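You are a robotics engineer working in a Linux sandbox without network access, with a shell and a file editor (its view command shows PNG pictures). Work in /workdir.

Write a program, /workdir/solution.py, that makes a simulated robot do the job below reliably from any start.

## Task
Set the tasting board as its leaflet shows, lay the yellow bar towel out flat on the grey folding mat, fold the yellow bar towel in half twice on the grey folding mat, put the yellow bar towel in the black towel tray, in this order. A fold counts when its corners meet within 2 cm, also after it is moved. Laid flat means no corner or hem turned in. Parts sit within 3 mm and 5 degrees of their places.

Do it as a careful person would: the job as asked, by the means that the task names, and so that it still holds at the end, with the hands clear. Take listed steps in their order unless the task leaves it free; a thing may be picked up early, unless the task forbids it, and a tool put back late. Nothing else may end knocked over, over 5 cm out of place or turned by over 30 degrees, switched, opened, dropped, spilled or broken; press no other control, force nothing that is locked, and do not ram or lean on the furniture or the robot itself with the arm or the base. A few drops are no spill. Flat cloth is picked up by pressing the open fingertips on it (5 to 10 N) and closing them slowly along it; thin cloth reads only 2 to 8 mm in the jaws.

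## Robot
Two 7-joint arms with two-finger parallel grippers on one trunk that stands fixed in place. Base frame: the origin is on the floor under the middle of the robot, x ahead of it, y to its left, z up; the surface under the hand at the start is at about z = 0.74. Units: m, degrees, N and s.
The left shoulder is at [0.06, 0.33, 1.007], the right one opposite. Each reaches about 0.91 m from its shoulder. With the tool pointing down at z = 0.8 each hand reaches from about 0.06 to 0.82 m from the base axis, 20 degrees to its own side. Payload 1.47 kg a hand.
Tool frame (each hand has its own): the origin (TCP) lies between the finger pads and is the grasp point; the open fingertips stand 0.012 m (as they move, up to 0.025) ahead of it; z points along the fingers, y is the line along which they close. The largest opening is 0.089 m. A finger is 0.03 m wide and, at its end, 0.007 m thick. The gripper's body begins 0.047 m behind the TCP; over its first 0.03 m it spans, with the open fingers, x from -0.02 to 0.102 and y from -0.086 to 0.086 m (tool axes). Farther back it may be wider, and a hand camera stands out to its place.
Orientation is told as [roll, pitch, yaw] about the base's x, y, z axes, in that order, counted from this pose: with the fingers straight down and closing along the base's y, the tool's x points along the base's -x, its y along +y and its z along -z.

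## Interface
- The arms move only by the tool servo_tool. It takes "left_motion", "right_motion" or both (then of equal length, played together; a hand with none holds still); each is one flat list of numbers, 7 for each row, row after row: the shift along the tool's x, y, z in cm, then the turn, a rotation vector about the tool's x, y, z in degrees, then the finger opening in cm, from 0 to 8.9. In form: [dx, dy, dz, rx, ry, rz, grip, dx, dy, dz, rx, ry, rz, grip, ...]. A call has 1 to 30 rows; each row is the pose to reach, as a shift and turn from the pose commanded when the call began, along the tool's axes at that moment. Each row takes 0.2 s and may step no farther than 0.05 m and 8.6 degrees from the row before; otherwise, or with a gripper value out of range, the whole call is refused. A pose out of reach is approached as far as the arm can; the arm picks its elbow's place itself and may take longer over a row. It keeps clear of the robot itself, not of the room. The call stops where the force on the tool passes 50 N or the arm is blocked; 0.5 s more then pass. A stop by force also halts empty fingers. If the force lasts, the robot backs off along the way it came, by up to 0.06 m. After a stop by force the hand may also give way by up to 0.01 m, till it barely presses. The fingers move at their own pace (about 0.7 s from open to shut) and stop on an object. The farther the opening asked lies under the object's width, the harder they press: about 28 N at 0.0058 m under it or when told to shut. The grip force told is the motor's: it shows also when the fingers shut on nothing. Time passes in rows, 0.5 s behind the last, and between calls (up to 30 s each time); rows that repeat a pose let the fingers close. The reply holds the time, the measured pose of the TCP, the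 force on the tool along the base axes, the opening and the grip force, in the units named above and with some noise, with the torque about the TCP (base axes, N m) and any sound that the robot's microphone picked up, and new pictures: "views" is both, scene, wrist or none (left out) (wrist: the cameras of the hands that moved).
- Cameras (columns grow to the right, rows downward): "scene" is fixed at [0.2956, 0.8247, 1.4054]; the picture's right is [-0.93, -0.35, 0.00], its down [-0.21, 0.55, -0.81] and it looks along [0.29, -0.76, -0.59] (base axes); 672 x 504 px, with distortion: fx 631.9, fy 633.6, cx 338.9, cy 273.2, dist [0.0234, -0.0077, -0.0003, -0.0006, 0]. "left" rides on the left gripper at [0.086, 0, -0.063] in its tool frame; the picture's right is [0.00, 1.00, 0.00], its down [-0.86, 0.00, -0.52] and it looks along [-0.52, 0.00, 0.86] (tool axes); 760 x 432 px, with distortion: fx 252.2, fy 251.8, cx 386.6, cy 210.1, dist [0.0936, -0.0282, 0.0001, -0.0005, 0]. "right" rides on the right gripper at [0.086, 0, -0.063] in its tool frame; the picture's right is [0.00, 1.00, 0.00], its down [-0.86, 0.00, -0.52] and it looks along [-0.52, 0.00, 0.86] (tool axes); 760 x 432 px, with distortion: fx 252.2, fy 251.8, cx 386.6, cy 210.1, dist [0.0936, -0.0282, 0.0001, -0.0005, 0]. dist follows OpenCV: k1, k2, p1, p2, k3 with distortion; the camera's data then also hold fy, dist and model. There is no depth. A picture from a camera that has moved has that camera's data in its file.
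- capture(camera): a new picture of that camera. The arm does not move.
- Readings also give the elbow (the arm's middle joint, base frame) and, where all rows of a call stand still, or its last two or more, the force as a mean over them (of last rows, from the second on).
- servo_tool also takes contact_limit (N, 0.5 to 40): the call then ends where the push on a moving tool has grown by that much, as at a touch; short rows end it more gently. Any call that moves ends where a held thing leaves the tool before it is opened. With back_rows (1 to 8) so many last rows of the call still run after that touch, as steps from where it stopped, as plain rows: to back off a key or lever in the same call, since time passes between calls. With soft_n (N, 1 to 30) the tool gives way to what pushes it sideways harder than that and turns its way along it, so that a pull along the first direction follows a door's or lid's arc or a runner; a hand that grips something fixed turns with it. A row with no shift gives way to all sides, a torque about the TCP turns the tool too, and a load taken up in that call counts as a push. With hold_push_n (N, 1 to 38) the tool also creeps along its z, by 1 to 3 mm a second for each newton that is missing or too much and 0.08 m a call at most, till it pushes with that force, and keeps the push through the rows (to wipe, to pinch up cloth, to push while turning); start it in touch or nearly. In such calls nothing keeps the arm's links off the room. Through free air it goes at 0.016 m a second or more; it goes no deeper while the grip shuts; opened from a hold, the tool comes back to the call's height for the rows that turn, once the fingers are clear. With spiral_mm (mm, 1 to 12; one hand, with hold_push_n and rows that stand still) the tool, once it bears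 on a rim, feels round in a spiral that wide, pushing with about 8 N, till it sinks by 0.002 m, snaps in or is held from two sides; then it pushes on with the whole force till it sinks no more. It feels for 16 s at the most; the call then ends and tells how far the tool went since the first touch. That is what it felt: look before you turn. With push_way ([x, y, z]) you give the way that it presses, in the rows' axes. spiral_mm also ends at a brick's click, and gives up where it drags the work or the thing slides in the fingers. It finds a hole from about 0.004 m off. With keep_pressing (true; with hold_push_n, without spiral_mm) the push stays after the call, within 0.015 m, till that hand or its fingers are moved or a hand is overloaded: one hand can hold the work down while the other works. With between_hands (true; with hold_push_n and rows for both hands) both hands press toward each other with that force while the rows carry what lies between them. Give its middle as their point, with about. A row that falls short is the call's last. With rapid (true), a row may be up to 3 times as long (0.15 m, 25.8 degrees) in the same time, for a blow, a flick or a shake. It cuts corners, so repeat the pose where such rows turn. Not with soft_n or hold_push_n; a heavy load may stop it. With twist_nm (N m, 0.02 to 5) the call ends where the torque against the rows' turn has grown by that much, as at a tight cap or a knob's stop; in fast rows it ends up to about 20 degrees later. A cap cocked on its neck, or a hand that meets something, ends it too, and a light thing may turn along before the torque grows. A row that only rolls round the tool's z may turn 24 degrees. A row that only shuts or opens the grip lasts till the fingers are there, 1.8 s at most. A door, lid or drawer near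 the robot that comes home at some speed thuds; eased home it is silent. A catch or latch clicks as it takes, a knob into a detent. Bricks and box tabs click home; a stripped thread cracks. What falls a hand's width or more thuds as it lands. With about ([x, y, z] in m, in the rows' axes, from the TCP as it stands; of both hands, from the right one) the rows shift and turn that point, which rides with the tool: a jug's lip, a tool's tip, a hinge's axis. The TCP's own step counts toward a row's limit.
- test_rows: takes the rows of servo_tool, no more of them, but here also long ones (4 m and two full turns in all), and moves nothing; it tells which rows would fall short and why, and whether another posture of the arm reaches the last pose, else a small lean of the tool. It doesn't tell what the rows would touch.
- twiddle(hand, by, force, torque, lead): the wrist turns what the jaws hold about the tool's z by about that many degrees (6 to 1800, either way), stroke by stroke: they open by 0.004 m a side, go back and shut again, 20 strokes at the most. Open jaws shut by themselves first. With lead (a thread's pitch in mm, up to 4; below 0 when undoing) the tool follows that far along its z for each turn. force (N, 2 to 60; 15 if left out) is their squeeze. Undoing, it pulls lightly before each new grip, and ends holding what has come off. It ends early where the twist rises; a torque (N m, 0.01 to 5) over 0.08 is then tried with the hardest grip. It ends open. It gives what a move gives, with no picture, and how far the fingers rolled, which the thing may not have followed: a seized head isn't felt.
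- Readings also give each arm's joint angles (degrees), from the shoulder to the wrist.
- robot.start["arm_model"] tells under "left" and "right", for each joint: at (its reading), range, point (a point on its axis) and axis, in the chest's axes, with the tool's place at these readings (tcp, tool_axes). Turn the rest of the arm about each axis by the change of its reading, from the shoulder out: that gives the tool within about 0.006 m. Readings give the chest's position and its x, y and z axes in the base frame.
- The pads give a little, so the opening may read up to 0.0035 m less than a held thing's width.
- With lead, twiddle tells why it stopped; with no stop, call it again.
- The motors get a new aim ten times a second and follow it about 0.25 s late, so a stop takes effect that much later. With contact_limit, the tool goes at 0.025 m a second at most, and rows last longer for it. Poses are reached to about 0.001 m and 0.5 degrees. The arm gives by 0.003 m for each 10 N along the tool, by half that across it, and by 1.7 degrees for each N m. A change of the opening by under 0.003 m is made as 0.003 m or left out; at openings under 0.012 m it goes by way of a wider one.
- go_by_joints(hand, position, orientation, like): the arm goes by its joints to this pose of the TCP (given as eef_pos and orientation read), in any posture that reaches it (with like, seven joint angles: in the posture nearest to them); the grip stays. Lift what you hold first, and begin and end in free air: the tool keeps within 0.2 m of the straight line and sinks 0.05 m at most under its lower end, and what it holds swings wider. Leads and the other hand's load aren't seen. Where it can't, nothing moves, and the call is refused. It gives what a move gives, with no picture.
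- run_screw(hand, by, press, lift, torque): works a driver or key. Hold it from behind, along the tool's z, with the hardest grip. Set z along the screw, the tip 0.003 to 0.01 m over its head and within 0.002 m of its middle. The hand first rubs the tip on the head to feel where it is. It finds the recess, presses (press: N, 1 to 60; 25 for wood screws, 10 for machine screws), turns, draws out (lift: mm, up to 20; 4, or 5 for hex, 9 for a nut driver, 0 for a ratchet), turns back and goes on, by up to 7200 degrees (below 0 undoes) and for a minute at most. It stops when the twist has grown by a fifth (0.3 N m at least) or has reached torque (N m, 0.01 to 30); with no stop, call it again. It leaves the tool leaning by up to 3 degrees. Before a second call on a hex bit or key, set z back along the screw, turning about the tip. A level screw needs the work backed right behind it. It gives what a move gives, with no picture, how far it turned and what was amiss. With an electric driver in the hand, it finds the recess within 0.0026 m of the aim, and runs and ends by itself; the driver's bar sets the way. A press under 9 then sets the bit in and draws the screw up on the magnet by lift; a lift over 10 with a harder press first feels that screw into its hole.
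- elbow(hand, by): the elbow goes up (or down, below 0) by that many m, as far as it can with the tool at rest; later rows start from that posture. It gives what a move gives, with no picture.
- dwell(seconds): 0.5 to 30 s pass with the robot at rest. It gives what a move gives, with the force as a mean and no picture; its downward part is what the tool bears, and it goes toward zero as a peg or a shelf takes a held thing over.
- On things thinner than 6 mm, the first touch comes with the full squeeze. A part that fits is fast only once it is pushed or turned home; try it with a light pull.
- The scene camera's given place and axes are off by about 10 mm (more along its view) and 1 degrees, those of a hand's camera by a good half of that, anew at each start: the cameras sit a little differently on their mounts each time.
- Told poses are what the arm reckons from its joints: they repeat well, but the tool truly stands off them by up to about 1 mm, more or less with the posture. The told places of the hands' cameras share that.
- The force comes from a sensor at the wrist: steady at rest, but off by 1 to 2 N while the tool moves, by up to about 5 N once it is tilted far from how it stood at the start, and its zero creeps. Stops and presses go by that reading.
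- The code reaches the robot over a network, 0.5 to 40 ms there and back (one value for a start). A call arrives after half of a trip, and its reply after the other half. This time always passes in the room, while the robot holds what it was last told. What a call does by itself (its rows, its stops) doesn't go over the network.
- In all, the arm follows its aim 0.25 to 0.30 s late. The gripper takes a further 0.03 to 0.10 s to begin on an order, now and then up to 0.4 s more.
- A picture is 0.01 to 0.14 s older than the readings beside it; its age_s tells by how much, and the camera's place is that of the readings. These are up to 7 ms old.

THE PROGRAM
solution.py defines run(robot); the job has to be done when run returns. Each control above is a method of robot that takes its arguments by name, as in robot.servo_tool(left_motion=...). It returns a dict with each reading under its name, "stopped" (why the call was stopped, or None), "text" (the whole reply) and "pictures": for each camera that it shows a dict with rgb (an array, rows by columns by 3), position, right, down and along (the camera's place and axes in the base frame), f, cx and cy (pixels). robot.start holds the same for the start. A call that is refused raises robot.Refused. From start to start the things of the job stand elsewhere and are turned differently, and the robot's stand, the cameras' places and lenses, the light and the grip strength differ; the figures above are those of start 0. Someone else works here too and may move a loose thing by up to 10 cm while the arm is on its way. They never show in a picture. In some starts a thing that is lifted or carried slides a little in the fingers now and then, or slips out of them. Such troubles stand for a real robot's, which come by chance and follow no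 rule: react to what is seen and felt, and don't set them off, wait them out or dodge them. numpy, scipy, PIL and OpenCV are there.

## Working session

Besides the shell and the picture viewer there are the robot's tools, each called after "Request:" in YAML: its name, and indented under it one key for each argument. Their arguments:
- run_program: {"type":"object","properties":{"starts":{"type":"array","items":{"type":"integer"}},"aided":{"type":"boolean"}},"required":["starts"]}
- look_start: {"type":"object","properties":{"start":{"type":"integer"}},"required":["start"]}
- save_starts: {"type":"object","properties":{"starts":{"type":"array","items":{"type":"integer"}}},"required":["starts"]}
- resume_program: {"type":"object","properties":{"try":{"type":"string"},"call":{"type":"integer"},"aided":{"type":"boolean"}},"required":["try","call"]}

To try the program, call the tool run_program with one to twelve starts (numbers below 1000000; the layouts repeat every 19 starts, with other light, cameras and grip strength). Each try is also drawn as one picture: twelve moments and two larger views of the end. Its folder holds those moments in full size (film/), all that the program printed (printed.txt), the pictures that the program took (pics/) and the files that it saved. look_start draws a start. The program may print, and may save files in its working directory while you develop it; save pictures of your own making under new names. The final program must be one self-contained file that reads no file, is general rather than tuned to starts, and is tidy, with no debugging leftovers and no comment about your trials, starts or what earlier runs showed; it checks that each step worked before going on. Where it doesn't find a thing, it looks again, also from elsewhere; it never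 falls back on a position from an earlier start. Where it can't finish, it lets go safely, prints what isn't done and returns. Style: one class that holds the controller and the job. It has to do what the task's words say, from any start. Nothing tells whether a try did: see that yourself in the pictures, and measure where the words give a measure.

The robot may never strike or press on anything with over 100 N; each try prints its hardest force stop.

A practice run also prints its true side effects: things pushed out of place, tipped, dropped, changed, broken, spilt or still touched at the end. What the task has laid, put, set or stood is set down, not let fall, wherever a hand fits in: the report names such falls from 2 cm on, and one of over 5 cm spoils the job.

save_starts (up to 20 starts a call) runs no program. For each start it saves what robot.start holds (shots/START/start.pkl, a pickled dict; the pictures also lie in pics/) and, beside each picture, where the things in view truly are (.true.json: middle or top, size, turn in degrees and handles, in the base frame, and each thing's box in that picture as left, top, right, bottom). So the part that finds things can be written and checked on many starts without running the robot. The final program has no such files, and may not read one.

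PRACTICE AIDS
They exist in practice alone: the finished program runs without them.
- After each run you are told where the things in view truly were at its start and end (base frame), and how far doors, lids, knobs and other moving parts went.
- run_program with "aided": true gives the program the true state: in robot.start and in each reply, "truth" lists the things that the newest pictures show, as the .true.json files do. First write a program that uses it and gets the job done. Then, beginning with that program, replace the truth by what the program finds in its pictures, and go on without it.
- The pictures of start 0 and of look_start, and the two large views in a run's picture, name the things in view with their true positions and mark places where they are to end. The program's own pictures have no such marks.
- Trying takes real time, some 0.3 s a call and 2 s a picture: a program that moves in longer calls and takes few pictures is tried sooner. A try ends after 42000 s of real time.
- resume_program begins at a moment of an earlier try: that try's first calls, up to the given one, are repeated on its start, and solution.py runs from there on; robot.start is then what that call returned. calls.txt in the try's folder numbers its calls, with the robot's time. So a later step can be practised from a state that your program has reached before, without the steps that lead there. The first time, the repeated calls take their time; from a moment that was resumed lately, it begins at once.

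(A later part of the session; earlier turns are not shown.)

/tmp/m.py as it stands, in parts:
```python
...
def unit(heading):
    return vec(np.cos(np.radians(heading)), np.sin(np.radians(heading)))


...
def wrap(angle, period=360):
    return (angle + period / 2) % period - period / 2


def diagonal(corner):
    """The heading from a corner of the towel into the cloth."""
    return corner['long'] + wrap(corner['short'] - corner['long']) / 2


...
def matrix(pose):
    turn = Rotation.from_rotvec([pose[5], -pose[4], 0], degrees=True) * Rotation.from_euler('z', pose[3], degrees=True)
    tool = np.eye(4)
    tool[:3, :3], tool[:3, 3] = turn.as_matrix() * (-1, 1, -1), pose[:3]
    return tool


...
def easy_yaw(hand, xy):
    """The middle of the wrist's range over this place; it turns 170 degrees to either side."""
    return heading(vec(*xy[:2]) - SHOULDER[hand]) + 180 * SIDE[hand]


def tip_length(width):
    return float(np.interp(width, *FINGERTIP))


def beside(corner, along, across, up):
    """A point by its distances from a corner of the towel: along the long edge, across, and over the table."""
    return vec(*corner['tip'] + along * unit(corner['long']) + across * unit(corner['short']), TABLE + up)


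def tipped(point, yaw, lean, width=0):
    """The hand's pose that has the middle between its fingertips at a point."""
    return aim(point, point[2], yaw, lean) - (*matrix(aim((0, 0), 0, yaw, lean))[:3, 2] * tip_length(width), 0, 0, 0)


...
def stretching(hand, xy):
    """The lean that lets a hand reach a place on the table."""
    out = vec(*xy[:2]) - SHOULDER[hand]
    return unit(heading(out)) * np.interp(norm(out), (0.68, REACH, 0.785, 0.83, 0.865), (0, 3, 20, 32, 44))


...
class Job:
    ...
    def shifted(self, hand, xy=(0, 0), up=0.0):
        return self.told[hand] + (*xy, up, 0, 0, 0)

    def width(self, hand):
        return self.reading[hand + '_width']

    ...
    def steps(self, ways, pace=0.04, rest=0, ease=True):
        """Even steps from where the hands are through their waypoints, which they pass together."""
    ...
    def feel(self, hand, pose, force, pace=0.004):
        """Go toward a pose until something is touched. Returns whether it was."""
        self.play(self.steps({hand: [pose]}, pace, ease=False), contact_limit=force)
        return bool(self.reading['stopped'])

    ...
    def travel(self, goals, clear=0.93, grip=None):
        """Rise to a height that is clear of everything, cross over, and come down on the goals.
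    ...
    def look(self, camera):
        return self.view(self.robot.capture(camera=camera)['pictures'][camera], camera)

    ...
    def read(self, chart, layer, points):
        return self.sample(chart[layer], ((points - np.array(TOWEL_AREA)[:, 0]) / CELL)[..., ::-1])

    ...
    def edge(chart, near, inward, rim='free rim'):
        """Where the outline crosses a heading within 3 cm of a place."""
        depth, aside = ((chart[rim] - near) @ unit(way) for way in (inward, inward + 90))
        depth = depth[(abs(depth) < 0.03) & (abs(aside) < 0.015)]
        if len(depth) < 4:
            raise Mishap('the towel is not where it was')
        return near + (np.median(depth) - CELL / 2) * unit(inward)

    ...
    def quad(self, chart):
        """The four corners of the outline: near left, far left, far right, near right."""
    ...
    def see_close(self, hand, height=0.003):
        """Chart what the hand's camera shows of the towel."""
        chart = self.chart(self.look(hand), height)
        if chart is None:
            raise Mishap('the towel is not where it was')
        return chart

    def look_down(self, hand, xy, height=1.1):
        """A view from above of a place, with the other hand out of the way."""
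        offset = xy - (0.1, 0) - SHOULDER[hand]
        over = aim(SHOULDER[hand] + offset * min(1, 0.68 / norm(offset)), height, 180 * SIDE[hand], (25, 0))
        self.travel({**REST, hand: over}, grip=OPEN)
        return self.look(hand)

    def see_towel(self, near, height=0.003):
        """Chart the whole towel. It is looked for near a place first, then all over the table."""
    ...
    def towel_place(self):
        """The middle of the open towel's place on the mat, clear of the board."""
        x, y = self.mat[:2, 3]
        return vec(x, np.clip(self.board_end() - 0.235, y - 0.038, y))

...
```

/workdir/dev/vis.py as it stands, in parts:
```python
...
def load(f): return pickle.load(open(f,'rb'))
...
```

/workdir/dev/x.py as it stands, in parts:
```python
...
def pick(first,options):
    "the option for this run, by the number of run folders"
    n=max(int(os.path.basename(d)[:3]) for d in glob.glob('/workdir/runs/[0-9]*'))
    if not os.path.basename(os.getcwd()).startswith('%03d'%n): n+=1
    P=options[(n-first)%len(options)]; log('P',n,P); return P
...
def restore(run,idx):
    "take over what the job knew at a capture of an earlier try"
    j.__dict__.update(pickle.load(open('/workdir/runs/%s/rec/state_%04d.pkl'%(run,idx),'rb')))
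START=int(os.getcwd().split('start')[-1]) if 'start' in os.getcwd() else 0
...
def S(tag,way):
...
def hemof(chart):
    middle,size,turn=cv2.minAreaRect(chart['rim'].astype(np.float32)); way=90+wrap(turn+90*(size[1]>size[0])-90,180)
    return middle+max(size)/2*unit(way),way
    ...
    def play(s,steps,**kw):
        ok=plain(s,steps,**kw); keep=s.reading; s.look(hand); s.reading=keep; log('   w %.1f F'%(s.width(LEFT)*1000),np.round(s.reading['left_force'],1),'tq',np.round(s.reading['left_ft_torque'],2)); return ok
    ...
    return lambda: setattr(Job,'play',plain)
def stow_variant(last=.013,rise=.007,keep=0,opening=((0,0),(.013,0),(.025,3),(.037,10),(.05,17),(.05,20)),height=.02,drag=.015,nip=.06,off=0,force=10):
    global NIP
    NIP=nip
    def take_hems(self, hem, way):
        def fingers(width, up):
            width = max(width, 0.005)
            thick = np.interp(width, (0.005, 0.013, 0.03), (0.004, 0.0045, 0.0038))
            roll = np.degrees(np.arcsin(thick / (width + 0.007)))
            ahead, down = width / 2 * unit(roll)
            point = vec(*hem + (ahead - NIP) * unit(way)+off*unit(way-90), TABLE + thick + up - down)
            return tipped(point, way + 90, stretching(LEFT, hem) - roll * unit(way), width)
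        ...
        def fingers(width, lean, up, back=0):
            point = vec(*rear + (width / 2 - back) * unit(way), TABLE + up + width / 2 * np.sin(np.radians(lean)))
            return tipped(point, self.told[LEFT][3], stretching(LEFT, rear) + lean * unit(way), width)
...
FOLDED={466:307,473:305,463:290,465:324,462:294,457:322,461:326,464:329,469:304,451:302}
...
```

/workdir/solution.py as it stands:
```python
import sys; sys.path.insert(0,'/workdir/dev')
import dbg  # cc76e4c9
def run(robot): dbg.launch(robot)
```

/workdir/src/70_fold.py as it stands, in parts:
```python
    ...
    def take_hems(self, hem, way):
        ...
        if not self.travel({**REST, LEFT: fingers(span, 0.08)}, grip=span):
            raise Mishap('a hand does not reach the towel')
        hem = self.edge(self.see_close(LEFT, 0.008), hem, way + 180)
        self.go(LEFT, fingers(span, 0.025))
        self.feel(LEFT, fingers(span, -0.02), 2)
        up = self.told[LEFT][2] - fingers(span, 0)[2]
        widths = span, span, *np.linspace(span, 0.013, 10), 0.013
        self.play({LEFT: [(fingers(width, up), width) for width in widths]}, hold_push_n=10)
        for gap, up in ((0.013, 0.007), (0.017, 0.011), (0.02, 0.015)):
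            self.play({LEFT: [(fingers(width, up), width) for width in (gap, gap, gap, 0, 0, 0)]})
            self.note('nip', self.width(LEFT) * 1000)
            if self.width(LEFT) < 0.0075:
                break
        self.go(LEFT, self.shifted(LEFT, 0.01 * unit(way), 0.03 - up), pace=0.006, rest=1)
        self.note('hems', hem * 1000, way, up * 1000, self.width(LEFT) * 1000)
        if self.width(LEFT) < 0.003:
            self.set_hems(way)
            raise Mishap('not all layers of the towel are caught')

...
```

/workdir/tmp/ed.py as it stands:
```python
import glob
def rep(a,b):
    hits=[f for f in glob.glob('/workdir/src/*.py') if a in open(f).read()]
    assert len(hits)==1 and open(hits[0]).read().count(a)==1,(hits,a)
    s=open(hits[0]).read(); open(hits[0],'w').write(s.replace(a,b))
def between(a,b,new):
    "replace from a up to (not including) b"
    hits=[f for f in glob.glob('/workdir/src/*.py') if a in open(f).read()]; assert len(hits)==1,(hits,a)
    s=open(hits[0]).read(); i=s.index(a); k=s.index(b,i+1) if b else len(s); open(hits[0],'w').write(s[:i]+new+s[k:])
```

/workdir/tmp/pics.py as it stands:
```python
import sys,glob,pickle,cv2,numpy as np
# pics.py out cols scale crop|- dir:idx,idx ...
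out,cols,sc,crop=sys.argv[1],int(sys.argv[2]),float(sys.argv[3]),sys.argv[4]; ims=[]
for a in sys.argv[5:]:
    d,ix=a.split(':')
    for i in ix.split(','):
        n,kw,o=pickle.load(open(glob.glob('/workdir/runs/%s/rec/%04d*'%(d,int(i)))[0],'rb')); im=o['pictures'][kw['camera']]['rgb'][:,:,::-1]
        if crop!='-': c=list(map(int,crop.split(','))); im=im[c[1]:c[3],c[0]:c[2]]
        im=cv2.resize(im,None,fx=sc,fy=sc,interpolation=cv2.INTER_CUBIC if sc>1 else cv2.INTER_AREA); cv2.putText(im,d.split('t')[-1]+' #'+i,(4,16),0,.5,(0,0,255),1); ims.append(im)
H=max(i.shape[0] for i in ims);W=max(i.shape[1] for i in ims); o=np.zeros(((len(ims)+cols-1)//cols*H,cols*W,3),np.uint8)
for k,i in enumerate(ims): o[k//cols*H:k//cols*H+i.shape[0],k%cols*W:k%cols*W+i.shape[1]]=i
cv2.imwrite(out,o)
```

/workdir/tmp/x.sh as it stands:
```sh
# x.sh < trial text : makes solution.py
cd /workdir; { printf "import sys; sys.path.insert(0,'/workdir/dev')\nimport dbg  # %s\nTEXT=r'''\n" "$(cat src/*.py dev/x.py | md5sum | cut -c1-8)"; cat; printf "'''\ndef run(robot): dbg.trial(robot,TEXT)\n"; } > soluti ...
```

```bash
cd /workdir && python - <<'E'
import pickle,glob
for i in range(243,266):
    n,kw,o=pickle.load(open(glob.glob('runs/154_start480/rec/%04d*'%i)[0],'rb'))
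    if n!='capture': print(i,n[:5],o['time_s'],o['right_eef_pos'],o['right_orientation'],o['right_width'],o['right_force'],[round(a) for a in o['right_joint angles']],kw.get('contact_limit'),len(kw.get('right_motion',[]))//7,(o['stopped'] or '')[:20])
n,kw,o=pickle.load(open(glob.glob('runs/154_start480/rec/0261*')[0],'rb')); print(o['text'][-500:]); print([round(x,2) for x in kw['right_motion']])
E
```

```text
243 go_by 412.8 [0.3925, -0.1578, 1.0997] [0.0, 25.0, -179.8] 0.0888 [0.2, -0.1, -0.4] [33, -37, 2, 136, -14, 61, 39] None 0 
245 servo 414.9 [0.284, -0.1834, 1.1004] [0.0, 25.2, 179.7] 0.0888 [0.2, -0.1, -0.1] [36, -59, 7, 145, -10, 74, 42] None 7 
247 servo 421.3 [0.2992, -0.4499, 1.05] [0.2, 0.1, 160.1] 0.0 [-0.5, 0.2, -0.1] [23, -53, -31, 137, -24, 91, 22] None 28 
248 go_by 423.0 [0.3003, -0.4498, 1.05] [0.0, 0.0, 160.0] 0.0 [0.4, 0.3, -0.3] [-27, -42, 0, 139, 0, 83, -7] None 0 
249 servo 424.8 [0.3001, -0.4498, 1.0502] [0.1, 0.0, 160.0] 0.0 [0.2, 0.1, 0.0] [-27, -42, 0, 139, 0, 83, -7] None 0 
250 servo 427.0 [0.3001, -0.4498, 1.0502] [0.1, 0.0, 160.0] 0.0 [-0.1, -0.1, -0.2] [-27, -42, 0, 139, 0, 83, -7] 2 0 stopped in row 8 (le
251 servo 430.7 [0.3001, -0.4498, 1.0502] [0.1, 0.0, 160.0] 0.0 [0.1, 0.1, -0.2] [-27, -42, 0, 139, 0, 83, -7] None 0 
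252 servo 432.7 [0.3001, -0.4498, 1.0501] [0.1, 0.0, 160.0] 0.0 [-0.2, 0.1, -0.1] [-27, -42, 0, 139, 0, 83, -7] None 0 
253 servo 439.4 [0.4786, -0.3593, 0.8248] [0.1, -0.2, -134.5] 0.0 [0.1, 0.2, -0.3] [-8, 4, 4, 138, -1, 38, -49] None 30 
254 servo 441.2 [0.4787, -0.3598, 0.7704] [0.1, -0.2, -134.4] 0.0 [0.1, -0.2, 0.1] [-7, 12, 3, 139, -2, 28, -48] None 6 
255 servo 443.9 [0.5101, -0.3888, 0.7706] [0.0, 0.0, -134.2] 0.0 [-0.1, 0.0, -0.4] [-10, 17, 2, 132, -1, 31, -52] None 11 
256 servo 445.3 [0.5098, -0.3895, 0.7645] [-0.1, 0.0, -134.2] 0.0 [-0.2, -0.3, 0.4] [-10, 18, 2, 132, -1, 30, -52] 5 5 stopped in row 4 (ri
257 servo 447.2 [0.5096, -0.3893, 0.8244] [0.0, 0.0, -134.2] 0.0 [0.2, 0.0, -0.2] [-10, 10, 3, 131, -1, 39, -53] None 7 
258 servo 452.2 [0.2744, -0.3651, 0.8238] [0.1, 0.0, 135.6] 0.0 [0.1, 0.5, -0.4] [-19, -42, 14, 177, 13, 45, 27] None 22 
259 servo 454.0 [0.274, -0.3651, 0.7698] [0.1, 0.0, 135.6] 0.0 [-0.1, 0.1, -0.2] [-19, -24, 15, 179, 15, 25, 26] None 6 
260 servo 458.2 [0.2439, -0.3949, 0.77] [0.1, 0.1, 135.6] 0.0 [0.2, 0.1, -0.3] [22, -51, -68, 179, -67, 51, 65] None 11 
261 servo 459.3 [0.2434, -0.3953, 0.7645] [0.1, 0.0, 135.6] 0.0 [0.0, -0.1, -0.3] [23, -49, -70, 179, -69, 49, 66] 5 4 stopped in row 4 (ri
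262 servo 461.3 [0.2439, -0.3948, 0.8248] [0.1, 0.1, 135.6] 0.0 [0.4, -0.1, -0.6] [19, -66, -52, 177, -51, 68, 61] None 7 
263 servo 464.8 [0.3927, -0.1575, 1.0995] [0.0, 24.7, -179.7] 0.0888 [0.0, -0.3, -0.4] [59, -39, -17, 134, -30, 67, 52] None 15 
265 servo 467.2 [0.2676, -0.1624, 1.0992] [-0.1, 25.0, 179.8] 0.0888 [0.1, 0.0, -0.5] [61, -56, -2, 144, -23, 80, 61] None 8 
: 0.0
right_grasp_force: 23.0
right_joint angles: [23.4, -48.6, -69.9, 178.6, -68.8, 49.2, 66.1]
right_elbow: [-0.1109, -0.4579, 1.214]
right joints allow a turn about the tool's z of: [110.0, -240.0]
chest position: [0.0002, -0.0, 1.007]
chest axes: [[1.0, 0.0, 0.0], [0.0, 1.0, 0.0], [0.0, 0.0, 1.0]]
stops so far: 1, the hardest at 50 N
stopped in row 4 (right hand): the force on the tool passed its limit at 50 N (the readings are from after the stop); the commanded pose is now the measured one
[0.0, 0.0, 0.4, 0.01, -0.01, 0.01, 0.0, 0.01, 0.0, 0.79, 0.01, -0.02, 0.02, 0.0, 0.01, 0.0, 1.19, 0.02, -0.02, 0.03, 0.0, 0.02, 0.0, 1.59, 0.03, -0.03, 0.05, 0.0]
```

```bash
cd /workdir/tmp && python - <<'E'
from ed import *
rep('''        for gap, up in ((0.013, 0.007), (0.017, 0.011), (0.02, 0.015)):
            self.play({LEFT: [(fingers(width, up), width) for width in (gap, gap, gap, 0, 0, 0)]})
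            self.note('nip', self.width(LEFT) * 1000)
            if self.width(LEFT) < 0.0075:''','''        for up in (0.007, 0.011, 0.015):
            self.play({LEFT: [(fingers(width, up), width) for width in (0.013, 0.013, 0.013, 0, 0, 0)]})
            self.note('nip', self.width(LEFT) * 1000)
            if self.width(LEFT) < 0.0074:''')
E
cd /workdir; cat >> dev/x.py <<'E'
def side(tip):
    j.travel({LEFT:aim(tip+(-.04,.04),.81,270,(0,-30))},clear=.86,grip=OPEN); j.look(LEFT)
def pat(tip,inward,depth=.012,force=5,secs=0,to=None):
    yaw=easy_yaw(LEFT,tip)+wrap(inward+90-easy_yaw(LEFT,tip),180)
    def f(d,up): xy=tip+d*unit(inward); return tipped(vec(*xy,TABLE+.004+up),yaw,stretching(LEFT,xy),0)
    j.travel({LEFT:f(depth,.06)},grip=0,clear=.86); j.go(LEFT,f(depth,.03),pace=.02); j.feel(LEFT,f(depth,-.01),2); up=j.told[LEFT][2]-f(depth,0)[2]
    if secs: j.play({LEFT:[(j.told[LEFT],0)]*int(secs*5)},hold_push_n=force)
    if to is not None: j.play(j.steps({LEFT:[f(to,up+.002)]},pace=.005))
    j.go(LEFT,j.shifted(LEFT,up=.07),pace=.02); S('pat %s %s %s up %.1f'%(depth,force,to,up*1000),90)
E
sh tmp/x.sh <<'E'
restore('154_start%d'%START,{468:329,481:334}[START])
chart=j.see_towel(j.tray[:2,3],.012); c=j.quad(chart)[1]; tip,inward=c['tip'],diagonal(c); S('before',90); side(tip)
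pat(tip,inward,.015,5,1); side(tip)
pat(tip,inward,.015,15,4); side(tip)
pat(tip,inward,.07,2,0,.005); side(tip)
E
```

```text
(no output)
```

Request:
resume_program:
  try: "154_start468"
  call: 329
  aided: true

```text
start 468: the program ran to its end; ended at 709 s after 29 calls; force stops 0; side effects: none; picture: runs/155_start468/film.png
truly, at the start (base frame, m): tasting board middle [0.417, 0.298, 0.752], turned -92.0 degrees; orange tasting cup middle [0.38, 0.106, 0.766], turned 64.0 degrees; orange name sign middle [0.211, 0.338, 0.78], turned 77.0 degrees; green tasting cup middle [0.287, 0.378, 0.766], turned 44.0 degrees; green name sign middle [0.229, 0.112, 0.78], turned 90.0 degrees; purple tasting cup middle [0.227, 0.197, 0.766], turned 23.0 degrees; purple name sign middle [0.309, 0.3, 0.78], turned -16.0 degrees; cocoa shaker middle [0.291, 0.116, 0.769], turned -162.0 degrees; yellow bar towel middle [0.608, -0.061, 0.744], its own corners [[0.593, 0.13, 0.741], [0.637, -0.019, 0.743], [0.611, -0.149, 0.744], [0.579, 0.064, 0.742]], 44% lying open; grey folding mat top [0.37, -0.15, 0.74], turned 90.0 degrees; black towel tray inside top [0.62, 0.305, 0.744], turned 90.0 degrees; black towel tray middle [0.62, 0.305, 0.752], turned -90.0 degrees; leaflet middle [0.884, 0.25, 0.873], turned -90.0 degrees
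truly, at the end (base frame, m): tasting board middle [0.417, 0.298, 0.752], turned -92.0 degrees; orange tasting cup middle [0.401, 0.386, 0.778], turned -169.0 degrees; orange name sign middle [0.456, 0.385, 0.789], turned -92.0 degrees; green tasting cup middle [0.4, 0.321, 0.778], turned 118.0 degrees; green name sign middle [0.454, 0.319, 0.789], turned -92.0 degrees; purple tasting cup middle [0.397, 0.255, 0.778], turned -29.0 degrees; purple name sign middle [0.452, 0.253, 0.789], turned -92.0 degrees; cocoa shaker middle [0.441, 0.191, 0.781], turned 146.0 degrees; yellow bar towel middle [0.646, 0.336, 0.749], its own corners [[0.714, 0.434, 0.755], [0.708, 0.434, 0.754], [0.715, 0.429, 0.746], [0.715, 0.41, 0.745]], 27% lying open; grey folding mat top [0.37, -0.15, 0.74], turned 90.0 degrees; black towel tray inside top [0.62, 0.305, 0.744], turned 90.0 degrees; black towel tray middle [0.62, 0.305, 0.752], turned -90.0 degrees; water glass lid middle [0.64, 0.74, 0.747], turned -90.0 degrees; leaflet middle [0.884, 0.25, 0.873], turned -90.0 degrees; valve rod middle [0.55, 0.75, 0.781], turned -90.0 degrees; orange t-shirt middle [0.36, -0.555, 0.749], its own corners (two of the hem, then the upper outer ends) [[0.388, -0.539, 0.748], [0.466, -0.461, 0.755], [0.44, -0.779, 0.741], [0.461, -0.488, 0.748]], the middle of its top edge [0.484, -0.524, 0.742], 46% lying open
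```

Request:
resume_program:
  try: "154_start481"
  call: 334
  aided: true

```text
start 481: the program ran to its end; ended at 716 s after 29 calls; force stops 0; side effects: none; picture: runs/156_start481/film.png
truly, at the start (base frame, m): tasting board middle [0.515, 0.138, 0.752], turned -86.0 degrees; orange tasting cup middle [0.405, 0.16, 0.766], turned 90.0 degrees; orange name sign middle [0.317, 0.201, 0.78], turned 88.0 degrees; green tasting cup middle [0.399, 0.271, 0.766], turned 36.0 degrees; green name sign middle [0.315, 0.119, 0.78], turned -28.0 degrees; purple tasting cup middle [0.337, 0.366, 0.766], turned 32.0 degrees; purple name sign middle [0.382, 0.072, 0.78], turned 135.0 degrees; cocoa shaker middle [0.328, 0.055, 0.769], turned 174.0 degrees; yellow bar towel middle [0.711, -0.095, 0.744], its own corners [[0.67, 0.093, 0.741], [0.736, -0.049, 0.743], [0.727, -0.177, 0.743], [0.666, 0.026, 0.742]], 44% lying open; grey folding mat top [0.47, -0.2, 0.74], turned 90.0 degrees; black towel tray inside top [0.72, 0.255, 0.744], turned 90.0 degrees; black towel tray middle [0.72, 0.255, 0.752], turned -90.0 degrees
truly, at the end (base frame, m): tasting board middle [0.515, 0.138, 0.752], turned -86.0 degrees; orange tasting cup middle [0.491, 0.226, 0.778], turned 34.0 degrees; orange name sign middle [0.545, 0.229, 0.789], turned 94.0 degrees; green tasting cup middle [0.496, 0.16, 0.778], turned -40.0 degrees; green name sign middle [0.55, 0.163, 0.789], turned -86.0 degrees; purple tasting cup middle [0.5, 0.093, 0.778], turned -64.0 degrees; purple name sign middle [0.555, 0.098, 0.789], turned 94.0 degrees; cocoa shaker middle [0.55, 0.035, 0.781], turned 137.0 degrees; yellow bar towel middle [0.745, 0.289, 0.751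], its own corners [[0.815, 0.375, 0.747], [0.811, 0.351, 0.75], [0.815, 0.364, 0.747], [0.815, 0.365, 0.745]], 25% lying open; grey folding mat top [0.47, -0.2, 0.74], turned 90.0 degrees; black towel tray inside top [0.72, 0.255, 0.744], turned 90.0 degrees; black towel tray middle [0.72, 0.255, 0.752], turned -90.0 degrees; leaflet middle [0.984, 0.2, 0.873], turned -90.0 degrees; orange t-shirt middle [0.46, -0.605, 0.749], its own corners (two of the hem, then the upper outer ends) [[0.488, -0.589, 0.748], [0.566, -0.511, 0.755], [0.54, -0.829, 0.741], [0.561, -0.538, 0.748]], the middle of its top edge [0.584, -0.574, 0.742], 46% lying open
```

```bash
cd /workdir; cat > tmp/sl.sh <<'E'
for p in "$@"; do for r in /workdir/runs/$p*; do echo "== ${r##*/}"; grep -E ' S | nip |hems|towed|!!|Err|^ *P ' $r/log.txt | sed 's/ F \[.*//' | cut -c1-170; grep 'look left' $r/log.txt | cut -d' ' -f1 | tr -d '#' | paste -sd,; done; done
E
bash tmp/sl.sh 155 156
```

```text
== 155_start468
#3 S before [679 396 756] al [  6   2   3 -10] lat [ 1  8 -1 -7] z [23 23 12  5] max 26 w 88.7 88.7
#11 S pat 0.015 5 None up 4.8 [682 398 747] al [  4   6   1 -12] lat [ 2  7 -1 -7] z [9 9 5 5] max 23 w 0.0 88.7
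#19 S pat 0.015 15 None up 4.9 [683 399 747] al [  4   6   1 -13] lat [ 2  7 -1 -6] z [9 9 5 5] max 23 w 0.0 88.7
#27 S pat 0.07 2 0.005 up 3.7 [713 427 750] al [  7   7   2 -17] lat [-1  5 -2 -2] z [15 14  6  5] max 26 w 0.0 88.7
2,5,13,21,29
== 156_start481
#3 S before [785 340 751] al [  7 -12   3   2] lat [-3  1 -1  3] z [21 10  7  5] max 22 w 88.3 88.8
#11 S pat 0.015 5 None up 4.6 [786 340 746] al [  7 -12   3   2] lat [-5  3 -2  2] z [5 8 6 5] max 20 w 0.0 88.8
#19 S pat 0.015 15 None up 4.8 [788 341 746] al [  8 -12   3   2] lat [-5  4 -2  2] z [5 8 6 5] max 22 w 0.0 88.8
#27 S pat 0.07 2 0.005 up 4.1 [814 364 747] al [ 11 -13   0   1] lat [-1  3 -1 -1] z [ 7 10  7  5] max 24 w 0.0 88.8
2,5,13,21,29
```

```bash
cd /workdir; python tmp/pics.py tmp/a.png 3 1.3 230,20,580,290 155_start468:5,13,29 156_start481:5,13,29
```

```text
(no output)
```

View /workdir/tmp/a.png

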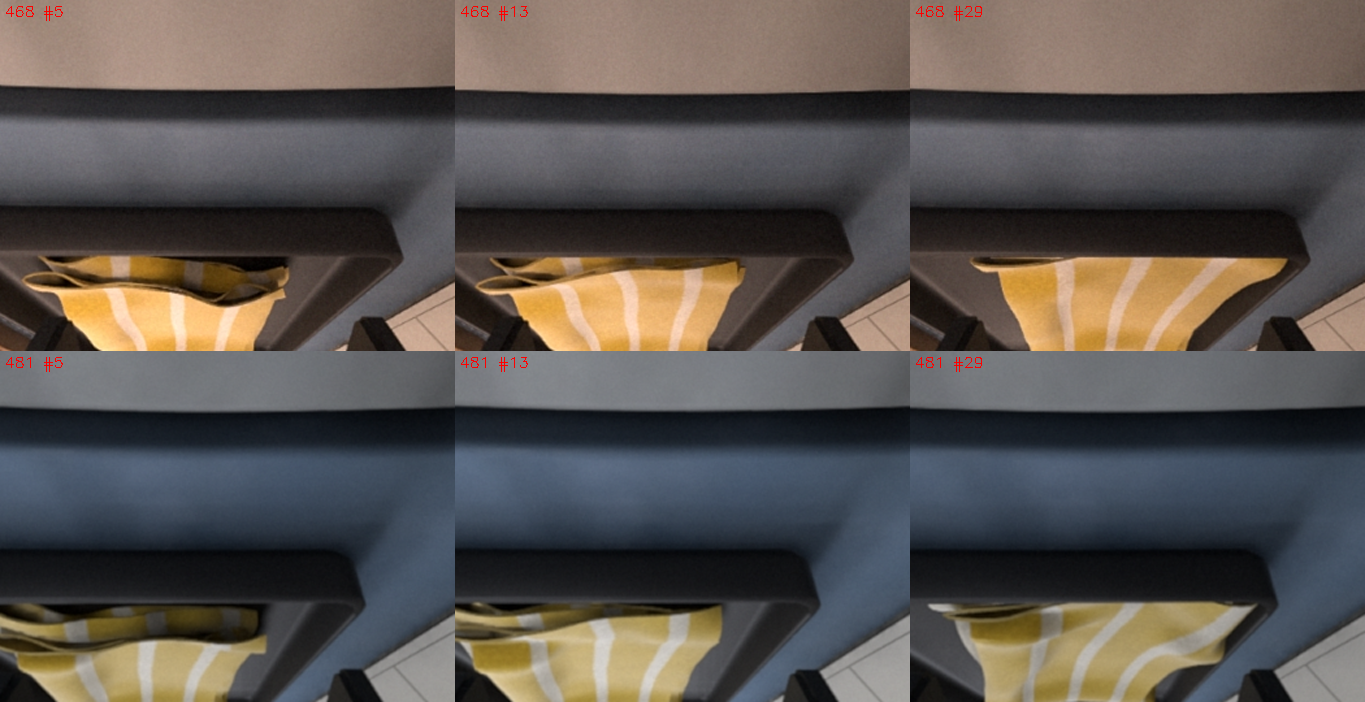

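```bash
cd /workdir; cat >> dev/x.py <<'E'
def creep(along,across,shift,secs,force):
    chart=j.see_towel(j.tray[:2,3],.012); c=j.quad(chart)[1]; p=beside(c,along,across,0)[:2]
    def f(d,up): xy=p+d*unit(c['long']); return tipped(vec(*xy,TABLE+.004+up),180,stretching(LEFT,xy),0)
    j.travel({LEFT:f(0,.06)},grip=0,clear=.86); j.go(LEFT,f(0,.03),pace=.02); j.feel(LEFT,f(0,-.01),2); up=j.told[LEFT][2]-f(0,0)[2]; S('touch',90)
    for a,b in ((0,.5),(.5,1)):
        j.play({LEFT:[(f(d*shift,up),0) for d in np.linspace(a,b,int(secs*2.5)+1)[1:]]},hold_push_n=force); S('crept',90)
    j.go(LEFT,j.shifted(LEFT,up=.07),pace=.02); S('creep %s up %.1f'%((along,across,shift,secs,force),up*1000),90)
E
sh tmp/x.sh <<'E'
restore('154_start%d'%START,{468:329,481:334}[START]); S('before',90)
creep(.03,.025,.012,4,3); creep(.03,.025,.012,4,1); j.see_towel(j.tray[:2,3],.012)
E
```

```text
(no output)
```

Request:
resume_program:
  try: "154_start468"
  call: 329
  aided: true

```text
start 468: the program ran to its end; ended at 675 s after 27 calls; force stops 0; side effects: none; picture: runs/157_start468/film.png
truly, at the start (base frame, m): tasting board middle [0.417, 0.298, 0.752], turned -92.0 degrees; orange tasting cup middle [0.38, 0.106, 0.766], turned 64.0 degrees; orange name sign middle [0.211, 0.338, 0.78], turned 77.0 degrees; green tasting cup middle [0.287, 0.378, 0.766], turned 44.0 degrees; green name sign middle [0.229, 0.112, 0.78], turned 90.0 degrees; purple tasting cup middle [0.227, 0.197, 0.766], turned 23.0 degrees; purple name sign middle [0.309, 0.3, 0.78], turned -16.0 degrees; cocoa shaker middle [0.291, 0.116, 0.769], turned -162.0 degrees; yellow bar towel middle [0.608, -0.061, 0.744], its own corners [[0.593, 0.13, 0.741], [0.637, -0.019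, 0.743], [0.611, -0.149, 0.744], [0.579, 0.064, 0.742]], 44% lying open; grey folding mat top [0.37, -0.15, 0.74], turned 90.0 degrees; black towel tray inside top [0.62, 0.305, 0.744], turned 90.0 degrees; black towel tray middle [0.62, 0.305, 0.752], turned -90.0 degrees; leaflet middle [0.884, 0.25, 0.873], turned -90.0 degrees
truly, at the end (base frame, m): tasting board middle [0.417, 0.298, 0.752], turned -92.0 degrees; orange tasting cup middle [0.401, 0.386, 0.778], turned -169.0 degrees; orange name sign middle [0.456, 0.385, 0.789], turned -92.0 degrees; green tasting cup middle [0.4, 0.321, 0.778], turned 118.0 degrees; green name sign middle [0.454, 0.319, 0.789], turned -92.0 degrees; purple tasting cup middle [0.397, 0.255, 0.778], turned -29.0 degrees; purple name sign middle [0.452, 0.253, 0.789], turned -92.0 degrees; cocoa shaker middle [0.441, 0.191, 0.781], turned 146.0 degrees; yellow bar towel middle [0.618, 0.285, 0.749], its own corners [[0.683, 0.383, 0.755], [0.679, 0.381, 0.753], [0.687, 0.377, 0.745], [0.692, 0.363, 0.745]], 27% lying open; grey folding mat top [0.37, -0.15, 0.74], turned 90.0 degrees; black towel tray inside top [0.62, 0.305, 0.744], turned 90.0 degrees; orange t-shirt middle [0.36, -0.555, 0.749], its own corners (two of the hem, then the upper outer ends) [[0.388, -0.539, 0.748], [0.466, -0.461, 0.755], [0.44, -0.779, 0.741], [0.461, -0.488, 0.748]], the middle of its top edge [0.484, -0.524, 0.742], 46% lying open; black towel tray middle [0.62, 0.305, 0.752], turned -90.0 degrees
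```

Request:
resume_program:
  try: "154_start481"
  call: 334
  aided: true

```text
start 481: the program ran to its end; ended at 684 s after 27 calls; force stops 0; side effects: none; picture: runs/158_start481/film.png
truly, at the start (base frame, m): tasting board middle [0.515, 0.138, 0.752], turned -86.0 degrees; orange tasting cup middle [0.405, 0.16, 0.766], turned 90.0 degrees; orange name sign middle [0.317, 0.201, 0.78], turned 88.0 degrees; green tasting cup middle [0.399, 0.271, 0.766], turned 36.0 degrees; green name sign middle [0.315, 0.119, 0.78], turned -28.0 degrees; purple tasting cup middle [0.337, 0.366, 0.766], turned 32.0 degrees; purple name sign middle [0.382, 0.072, 0.78], turned 135.0 degrees; cocoa shaker middle [0.328, 0.055, 0.769], turned 174.0 degrees; yellow bar towel middle [0.711, -0.095, 0.744], its own corners [[0.67, 0.093, 0.741], [0.736, -0.049, 0.743], [0.727, -0.177, 0.743], [0.666, 0.026, 0.742]], 44% lying open; grey folding mat top [0.47, -0.2, 0.74], turned 90.0 degrees; black towel tray inside top [0.72, 0.255, 0.744], turned 90.0 degrees; black towel tray middle [0.72, 0.255, 0.752], turned -90.0 degrees
truly, at the end (base frame, m): tasting board middle [0.515, 0.138, 0.752], turned -86.0 degrees; orange tasting cup middle [0.491, 0.226, 0.778], turned 34.0 degrees; orange name sign middle [0.545, 0.229, 0.789], turned 94.0 degrees; green tasting cup middle [0.496, 0.16, 0.778], turned -40.0 degrees; green name sign middle [0.55, 0.163, 0.789], turned -86.0 degrees; purple tasting cup middle [0.5, 0.093, 0.778], turned -64.0 degrees; purple name sign middle [0.555, 0.098, 0.789], turned 94.0 degrees; cocoa shaker middle [0.55, 0.035, 0.781], turned 137.0 degrees; yellow bar towel middle [0.713, 0.233, 0.75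], its own corners [[0.789, 0.325, 0.751], [0.781, 0.307, 0.748], [0.786, 0.32, 0.746], [0.782, 0.319, 0.745]], 26% lying open; grey folding mat top [0.47, -0.2, 0.74], turned 90.0 degrees; black towel tray inside top [0.72, 0.255, 0.744], turned 90.0 degrees; black towel tray middle [0.72, 0.255, 0.752], turned -90.0 degrees; orange t-shirt middle [0.46, -0.605, 0.749], its own corners (two of the hem, then the upper outer ends) [[0.488, -0.589, 0.748], [0.566, -0.511, 0.755], [0.54, -0.829, 0.741], [0.561, -0.538, 0.748]], the middle of its top edge [0.584, -0.574, 0.742], 46% lying open
```

```bash
cd /workdir; bash tmp/sl.sh 157 158
```

```text
== 157_start468
#1 S before [679 396 756] al [  6   2   3 -10] lat [ 1  8 -1 -7] z [23 23 12  5] max 26 w 88.7 88.7
#7 S touch [682 398 751] al [  6   5   2 -12] lat [ 3  7 -1 -8] z [18 14  8  5] max 24 w 0.0 88.7
#9 S crept [682 393 752] al [  6   5   2 -12] lat [ 3  7 -2 -8] z [19 15  9  5] max 25 w 0.0 88.7
#11 S crept [683 386 752] al [  5   4   1 -12] lat [ 3  7 -2 -8] z [19 15  9  5] max 24 w 0.0 88.7
#13 S creep (0.03, 0.025, 0.012, 4, 3) up 5.0 [684 387 750] al [  7   4   1 -13] lat [ 2  7 -2 -7] z [16 14  5  5] max 24 w 0.0 88.7
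#19 S touch [685 387 750] al [  6   5   1 -13] lat [ 2  6 -2 -7] z [15 13  6  5] max 23 w 0.0 88.7
#21 S crept [685 381 750] al [  6   5   1 -13] lat [ 3  7 -1 -7] z [15 13  6  5] max 24 w 0.0 88.7
#23 S crept [685 375 750] al [  6   5   1 -13] lat [ 3  6 -1 -7] z [15 13  6  5] max 23 w 0.0 88.7
#25 S creep (0.03, 0.025, 0.012, 4, 1) up 5.1 [685 376 750] al [  7   5   1 -13] lat [ 2  6 -2 -7] z [15 13  5  5] max 24 w 0.0 88.7
3,15,27
== 158_start481
#1 S before [785 340 751] al [  7 -12   3   2] lat [-3  1 -1  3] z [21 10  7  5] max 22 w 88.3 88.8
#7 S touch [785 341 747] al [  9 -12   2   1] lat [-5  3 -1  2] z [8 7 7 5] max 22 w 0.0 88.8
#9 S crept [785 336 746] al [  8 -12   2   1] lat [-5  4 -1  3] z [7 7 7 5] max 21 w 0.0 88.8
#11 S crept [784 328 746] al [  8 -12   2   1] lat [-5  3 -1  3] z [7 7 7 5] max 21 w 0.0 88.8
#13 S creep (0.03, 0.025, 0.012, 4, 3) up 6.0 [784 328 748] al [  7 -11   2   1] lat [-5  3 -2  2] z [11  8  6  5] max 19 w 0.0 88.8
#19 S touch [786 328 746] al [  9 -11   2   1] lat [-5  3 -2  2] z [7 7 7 5] max 21 w 0.0 88.8
#21 S crept [784 322 746] al [  9 -12   2   2] lat [-5  4 -1  3] z [7 7 7 5] max 21 w 0.0 88.8
#23 S crept [784 316 746] al [  9 -12   2   1] lat [-5  4 -2  2] z [7 7 7 5] max 22 w 0.0 88.8
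#25 S creep (0.03, 0.025, 0.012, 4, 1) up 5.6 [784 318 748] al [  7 -11   2   1] lat [-5  3 -2  2] z [11  8  6  5] max 19 w 0.0 88.8
3,15,27
```

```bash
cd /workdir; python - <<'E'
s=open('dev/x.py').read()
a=s.index('def stow_variant'); b=s.index('FOLDED=')
s=s[:a]+'''def cycle(nip=.06,off=0,roll2=19.5,rise=.007,height=.02,lean0=-5,drag=.015,force=10,thin=0,pull=.03):
    self=j; hem,way=hemof(j.chart(j.look_down(LEFT,vec(FOLD_X + 0.07, j.towel_place()[1]+.03),1.0),.01))
    def fingers(width, up, roll=None):
        width = max(width, 0.005)
        thick = np.interp(width, (0.005, 0.013, 0.03), (0.004, 0.0045, 0.0038))-thin
        if roll: thick=(width+.007)*unit(roll)[1]
        roll = np.degrees(np.arcsin(thick / (width + 0.007)))
        ahead, down = width / 2 * unit(roll)
        point = vec(*hem + (ahead - nip) * unit(way)+off*unit(way-90), TABLE + thick + up - down)
        return tipped(point, way + 90, stretching(LEFT, hem) - roll * unit(way), width)
    span = nip + 0.01
    self.travel({LEFT: fingers(span, 0.08)}, grip=span)
    hem = self.edge(self.see_close(LEFT, 0.008), hem, way + 180)
    self.go(LEFT, fingers(span, 0.025))
    self.feel(LEFT, fingers(span, -0.02), 2)
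    up = self.told[LEFT][2] - fingers(span, 0)[2]
    self.play({LEFT: [(fingers(width, up), width) for width in (span, span, *np.linspace(span, .013, 10),.013)]}, hold_push_n=force)
    if roll2>20: self.go(LEFT,fingers(.013,rise,roll2),rest=1)
    self.play({LEFT: [(fingers(width, rise,roll2), width) for width in (.013, .013, 0, 0, 0)]}); w=j.width(LEFT)
    tool = matrix(self.told[LEFT]); rear = (tool[:3, 3] + tool[:3, 2] * tip_length(0))[:2]+pull*unit(way)
    self.go(LEFT, tipped(vec(*rear,TABLE+.03),way+90,-16*unit(way)), pace=0.008, rest=1)
    def f(width, up, back=0):
        lean = np.interp(width, (0.013, 0.05), (lean0, 20))
        point = vec(*rear + (width / 2 - back) * unit(way), TABLE + up + width / 2 * unit(lean)[1])
        return tipped(point, self.told[LEFT][3], stretching(LEFT, rear) + lean * unit(way), width)
    self.go(LEFT, f(0, height), pace=0.01)
    self.play({LEFT: [(f(width, height), width) for width in (0, *np.linspace(0.013, 0.05, 7), 0.05)]})
    self.feel(LEFT, f(0.05, -.005), 2)
    up = self.told[LEFT][2] - f(0.05, 0)[2]
    self.play(self.steps({LEFT: [f(0.05, up, drag)]}, pace=0.004), hold_push_n=3)
    self.go(LEFT, self.shifted(LEFT, up=0.08), pace=0.02); S('w%.1f'%(w*1000),90)
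'''+s[b:]
open('dev/x.py','w').write(s)
E
sh tmp/x.sh <<'E'
restore('148_start%d'%START,FOLDED[START]); P=pick(159,[{},{'roll2':35,'rise':.002},{'nip':.045},{'off':.025},{'height':.009},{'height':.035}]); S('before',90)
for _ in range(3): cycle(**{'pull':.015,**P})
E
```

```text
(no output)
```

Request:
resume_program:
  try: "148_start473"
  call: 305
  aided: true

```text
start 473: the program ran to its end; ended at 656 s after 47 calls; force stops 0; side effects: none; picture: runs/159_start473/film.png
truly, at the start (base frame, m): tasting board middle [0.494, 0.201, 0.752], turned -89.0 degrees; orange tasting cup middle [0.373, 0.084, 0.766], turned 74.0 degrees; orange name sign middle [0.268, 0.414, 0.78], turned 145.0 degrees; green tasting cup middle [0.394, 0.315, 0.766], turned 169.0 degrees; green name sign middle [0.389, 0.175, 0.78], turned 34.0 degrees; purple tasting cup middle [0.263, 0.284, 0.766], turned -74.0 degrees; purple name sign middle [0.354, 0.251, 0.78], turned 23.0 degrees; cocoa shaker middle [0.277, 0.12, 0.769], turned 57.0 degrees; yellow bar towel middle [0.683, -0.092, 0.744], its own corners [[0.646, 0.097, 0.741], [0.71, -0.046, 0.743], [0.698, -0.177, 0.743], [0.64, 0.03, 0.742]], 43% lying open; grey folding mat top [0.42, -0.2, 0.74], turned 90.0 degrees; black towel tray inside top [0.67, 0.255, 0.744], turned 90.0 degrees; black towel tray middle [0.67, 0.255, 0.752], turned -90.0 degrees
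truly, at the end (base frame, m): tasting board middle [0.494, 0.201, 0.752], turned -89.0 degrees; orange tasting cup middle [0.475, 0.289, 0.778], turned 25.0 degrees; green tasting cup middle [0.476, 0.224, 0.778], turned 80.0 degrees; purple tasting cup middle [0.477, 0.158, 0.778], turned -153.0 degrees; yellow bar towel middle [0.429, -0.175, 0.746], its own corners [[0.465, -0.067, 0.753], [0.465, -0.068, 0.751], [0.463, -0.058, 0.741], [0.467, -0.067, 0.741]], 27% lying open; grey folding mat top [0.42, -0.2, 0.74], turned 90.0 degrees; orange t-shirt middle [0.41, -0.605, 0.749], its own corners (two of the hem, then the upper outer ends) [[0.438, -0.589, 0.748], [0.516, -0.511, 0.755], [0.49, -0.829, 0.741], [0.511, -0.538, 0.748]], the middle of its top edge [0.534, -0.574, 0.742], 46% lying open
```

Request:
resume_program:
  try: "148_start473"
  call: 305
  aided: true

```text
start 473: the program ran to its end; ended at 662 s after 50 calls; force stops 0; side effects: none; picture: runs/160_start473/film.png
truly, at the start (base frame, m): tasting board middle [0.494, 0.201, 0.752], turned -89.0 degrees; orange tasting cup middle [0.373, 0.084, 0.766], turned 74.0 degrees; orange name sign middle [0.268, 0.414, 0.78], turned 145.0 degrees; green tasting cup middle [0.394, 0.315, 0.766], turned 169.0 degrees; green name sign middle [0.389, 0.175, 0.78], turned 34.0 degrees; purple tasting cup middle [0.263, 0.284, 0.766], turned -74.0 degrees; purple name sign middle [0.354, 0.251, 0.78], turned 23.0 degrees; cocoa shaker middle [0.277, 0.12, 0.769], turned 57.0 degrees; yellow bar towel middle [0.683, -0.092, 0.744], its own corners [[0.646, 0.097, 0.741], [0.71, -0.046, 0.743], [0.698, -0.177, 0.743], [0.64, 0.03, 0.742]], 43% lying open; grey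 folding mat top [0.42, -0.2, 0.74], turned 90.0 degrees; black towel tray inside top [0.67, 0.255, 0.744], turned 90.0 degrees; black towel tray middle [0.67, 0.255, 0.752], turned -90.0 degrees
truly, at the end (base frame, m): tasting board middle [0.494, 0.201, 0.752], turned -89.0 degrees; orange tasting cup middle [0.475, 0.289, 0.778], turned 25.0 degrees; green tasting cup middle [0.476, 0.224, 0.778], turned 80.0 degrees; green name sign middle [0.53, 0.225, 0.789], turned -89.0 degrees; purple tasting cup middle [0.477, 0.158, 0.778], turned -153.0 degrees; yellow bar towel middle [0.437, -0.192, 0.746], its own corners [[0.468, -0.083, 0.759], [0.464, -0.086, 0.752], [0.465, -0.078, 0.741], [0.474, -0.087, 0.741]], 26% lying open; grey folding mat top [0.42, -0.2, 0.74], turned 90.0 degrees; orange t-shirt middle [0.41, -0.605, 0.749], its own corners (two of the hem, then the upper outer ends) [[0.438, -0.589, 0.748], [0.516, -0.511, 0.755], [0.49, -0.829, 0.741], [0.511, -0.538, 0.748]], the middle of its top edge [0.534, -0.574, 0.742], 46% lying open
```

Request:
resume_program:
  try: "148_start473"
  call: 305
  aided: true

```text
start 473: the program ran to its end; ended at 656 s after 47 calls; force stops 0; side effects: none; picture: runs/161_start473/film.png
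truly, at the start (base frame, m): tasting board middle [0.494, 0.201, 0.752], turned -89.0 degrees; orange tasting cup middle [0.373, 0.084, 0.766], turned 74.0 degrees; orange name sign middle [0.268, 0.414, 0.78], turned 145.0 degrees; green tasting cup middle [0.394, 0.315, 0.766], turned 169.0 degrees; green name sign middle [0.389, 0.175, 0.78], turned 34.0 degrees; purple tasting cup middle [0.263, 0.284, 0.766], turned -74.0 degrees; purple name sign middle [0.354, 0.251, 0.78], turned 23.0 degrees; cocoa shaker middle [0.277, 0.12, 0.769], turned 57.0 degrees; yellow bar towel middle [0.683, -0.092, 0.744], its own corners [[0.646, 0.097, 0.741], [0.71, -0.046, 0.743], [0.698, -0.177, 0.743], [0.64, 0.03, 0.742]], 43% lying open; grey folding mat top [0.42, -0.2, 0.74], turned 90.0 degrees; black towel tray inside top [0.67, 0.255, 0.744], turned 90.0 degrees; black towel tray middle [0.67, 0.255, 0.752], turned -90.0 degrees
truly, at the end (base frame, m): tasting board middle [0.494, 0.201, 0.752], turned -89.0 degrees; orange tasting cup middle [0.475, 0.289, 0.778], turned 25.0 degrees; green tasting cup middle [0.476, 0.224, 0.778], turned 80.0 degrees; purple tasting cup middle [0.477, 0.158, 0.778], turned -153.0 degrees; yellow bar towel middle [0.409, -0.182, 0.746], its own corners [[0.477, -0.089, 0.752], [0.475, -0.09, 0.751], [0.476, -0.087, 0.742], [0.473, -0.086, 0.741]], 26% lying open; grey folding mat top [0.42, -0.2, 0.74], turned 90.0 degrees; orange t-shirt middle [0.41, -0.605, 0.749], its own corners (two of the hem, then the upper outer ends) [[0.438, -0.589, 0.748], [0.516, -0.511, 0.755], [0.49, -0.829, 0.741], [0.511, -0.538, 0.748]], the middle of its top edge [0.534, -0.574, 0.742], 46% lying open
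```

Request:
resume_program:
  try: "148_start473"
  call: 305
  aided: true

```text
start 473: the program ran to its end; ended at 658 s after 47 calls; force stops 0; side effects: none; picture: runs/162_start473/film.png
truly, at the start (base frame, m): tasting board middle [0.494, 0.201, 0.752], turned -89.0 degrees; orange tasting cup middle [0.373, 0.084, 0.766], turned 74.0 degrees; orange name sign middle [0.268, 0.414, 0.78], turned 145.0 degrees; green tasting cup middle [0.394, 0.315, 0.766], turned 169.0 degrees; green name sign middle [0.389, 0.175, 0.78], turned 34.0 degrees; purple tasting cup middle [0.263, 0.284, 0.766], turned -74.0 degrees; purple name sign middle [0.354, 0.251, 0.78], turned 23.0 degrees; cocoa shaker middle [0.277, 0.12, 0.769], turned 57.0 degrees; yellow bar towel middle [0.683, -0.092, 0.744], its own corners [[0.646, 0.097, 0.741], [0.71, -0.046, 0.743], [0.698, -0.177, 0.743], [0.64, 0.03, 0.742]], 43% lying open; grey folding mat top [0.42, -0.2, 0.74], turned 90.0 degrees; black towel tray inside top [0.67, 0.255, 0.744], turned 90.0 degrees; black towel tray middle [0.67, 0.255, 0.752], turned -90.0 degrees
truly, at the end (base frame, m): tasting board middle [0.494, 0.201, 0.752], turned -89.0 degrees; orange tasting cup middle [0.475, 0.289, 0.778], turned 25.0 degrees; green tasting cup middle [0.476, 0.224, 0.778], turned 80.0 degrees; purple tasting cup middle [0.477, 0.158, 0.778], turned -153.0 degrees; yellow bar towel middle [0.414, -0.2, 0.746], its own corners [[0.496, -0.115, 0.742], [0.499, -0.121, 0.742], [0.492, -0.122, 0.741], [0.491, -0.127, 0.741]], 26% lying open; grey folding mat top [0.42, -0.2, 0.74], turned 90.0 degrees; orange t-shirt middle [0.41, -0.605, 0.749], its own corners (two of the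 hem, then the upper outer ends) [[0.438, -0.589, 0.748], [0.516, -0.511, 0.755], [0.49, -0.829, 0.741], [0.511, -0.538, 0.748]], the middle of its top edge [0.534, -0.574, 0.742], 46% lying open
```

Request:
resume_program:
  try: "148_start473"
  call: 305
  aided: true

```text
start 473: the program ran to its end; ended at 655 s after 47 calls; force stops 0; side effects: none; picture: runs/163_start473/film.png
truly, at the start (base frame, m): tasting board middle [0.494, 0.201, 0.752], turned -89.0 degrees; orange tasting cup middle [0.373, 0.084, 0.766], turned 74.0 degrees; orange name sign middle [0.268, 0.414, 0.78], turned 145.0 degrees; green tasting cup middle [0.394, 0.315, 0.766], turned 169.0 degrees; green name sign middle [0.389, 0.175, 0.78], turned 34.0 degrees; purple tasting cup middle [0.263, 0.284, 0.766], turned -74.0 degrees; purple name sign middle [0.354, 0.251, 0.78], turned 23.0 degrees; cocoa shaker middle [0.277, 0.12, 0.769], turned 57.0 degrees; yellow bar towel middle [0.683, -0.092, 0.744], its own corners [[0.646, 0.097, 0.741], [0.71, -0.046, 0.743], [0.698, -0.177, 0.743], [0.64, 0.03, 0.742]], 43% lying open; grey folding mat top [0.42, -0.2, 0.74], turned 90.0 degrees; black towel tray inside top [0.67, 0.255, 0.744], turned 90.0 degrees; black towel tray middle [0.67, 0.255, 0.752], turned -90.0 degrees
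truly, at the end (base frame, m): tasting board middle [0.494, 0.201, 0.752], turned -89.0 degrees; orange tasting cup middle [0.475, 0.289, 0.778], turned 25.0 degrees; green tasting cup middle [0.476, 0.224, 0.778], turned 80.0 degrees; purple tasting cup middle [0.477, 0.158, 0.778], turned -153.0 degrees; yellow bar towel middle [0.429, -0.172, 0.747], its own corners [[0.471, -0.067, 0.744], [0.468, -0.065, 0.743], [0.479, -0.087, 0.741], [0.474, -0.09, 0.741]], 25% lying open; grey folding mat top [0.42, -0.2, 0.74], turned 90.0 degrees; orange t-shirt middle [0.41, -0.605, 0.749], its own corners (two of the hem, then the upper outer ends) [[0.438, -0.589, 0.748], [0.516, -0.511, 0.755], [0.49, -0.829, 0.741], [0.511, -0.538, 0.748]], the middle of its top edge [0.534, -0.574, 0.742], 46% lying open
```

Request:
resume_program:
  try: "148_start473"
  call: 305
  aided: true

```text
start 473: the program ran to its end; ended at 657 s after 47 calls; force stops 0; side effects: none; picture: runs/164_start473/film.png
truly, at the start (base frame, m): tasting board middle [0.494, 0.201, 0.752], turned -89.0 degrees; orange tasting cup middle [0.373, 0.084, 0.766], turned 74.0 degrees; orange name sign middle [0.268, 0.414, 0.78], turned 145.0 degrees; green tasting cup middle [0.394, 0.315, 0.766], turned 169.0 degrees; green name sign middle [0.389, 0.175, 0.78], turned 34.0 degrees; purple tasting cup middle [0.263, 0.284, 0.766], turned -74.0 degrees; purple name sign middle [0.354, 0.251, 0.78], turned 23.0 degrees; cocoa shaker middle [0.277, 0.12, 0.769], turned 57.0 degrees; yellow bar towel middle [0.683, -0.092, 0.744], its own corners [[0.646, 0.097, 0.741], [0.71, -0.046, 0.743], [0.698, -0.177, 0.743], [0.64, 0.03, 0.742]], 43% lying open; grey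 folding mat top [0.42, -0.2, 0.74], turned 90.0 degrees; black towel tray inside top [0.67, 0.255, 0.744], turned 90.0 degrees; black towel tray middle [0.67, 0.255, 0.752], turned -90.0 degrees
truly, at the end (base frame, m): tasting board middle [0.494, 0.201, 0.752], turned -89.0 degrees; orange tasting cup middle [0.475, 0.289, 0.778], turned 25.0 degrees; green tasting cup middle [0.476, 0.224, 0.778], turned 80.0 degrees; purple tasting cup middle [0.477, 0.158, 0.778], turned -153.0 degrees; yellow bar towel middle [0.432, -0.171, 0.746], its own corners [[0.477, -0.108, 0.753], [0.444, -0.062, 0.754], [0.447, -0.051, 0.741], [0.458, -0.06, 0.741]], 26% lying open; grey folding mat top [0.42, -0.2, 0.74], turned 90.0 degrees; orange t-shirt middle [0.41, -0.605, 0.749], its own corners (two of the hem, then the upper outer ends) [[0.438, -0.589, 0.748], [0.516, -0.511, 0.755], [0.49, -0.829, 0.741], [0.511, -0.538, 0.748]], the middle of its top edge [0.534, -0.574, 0.742], 46% lying open
```

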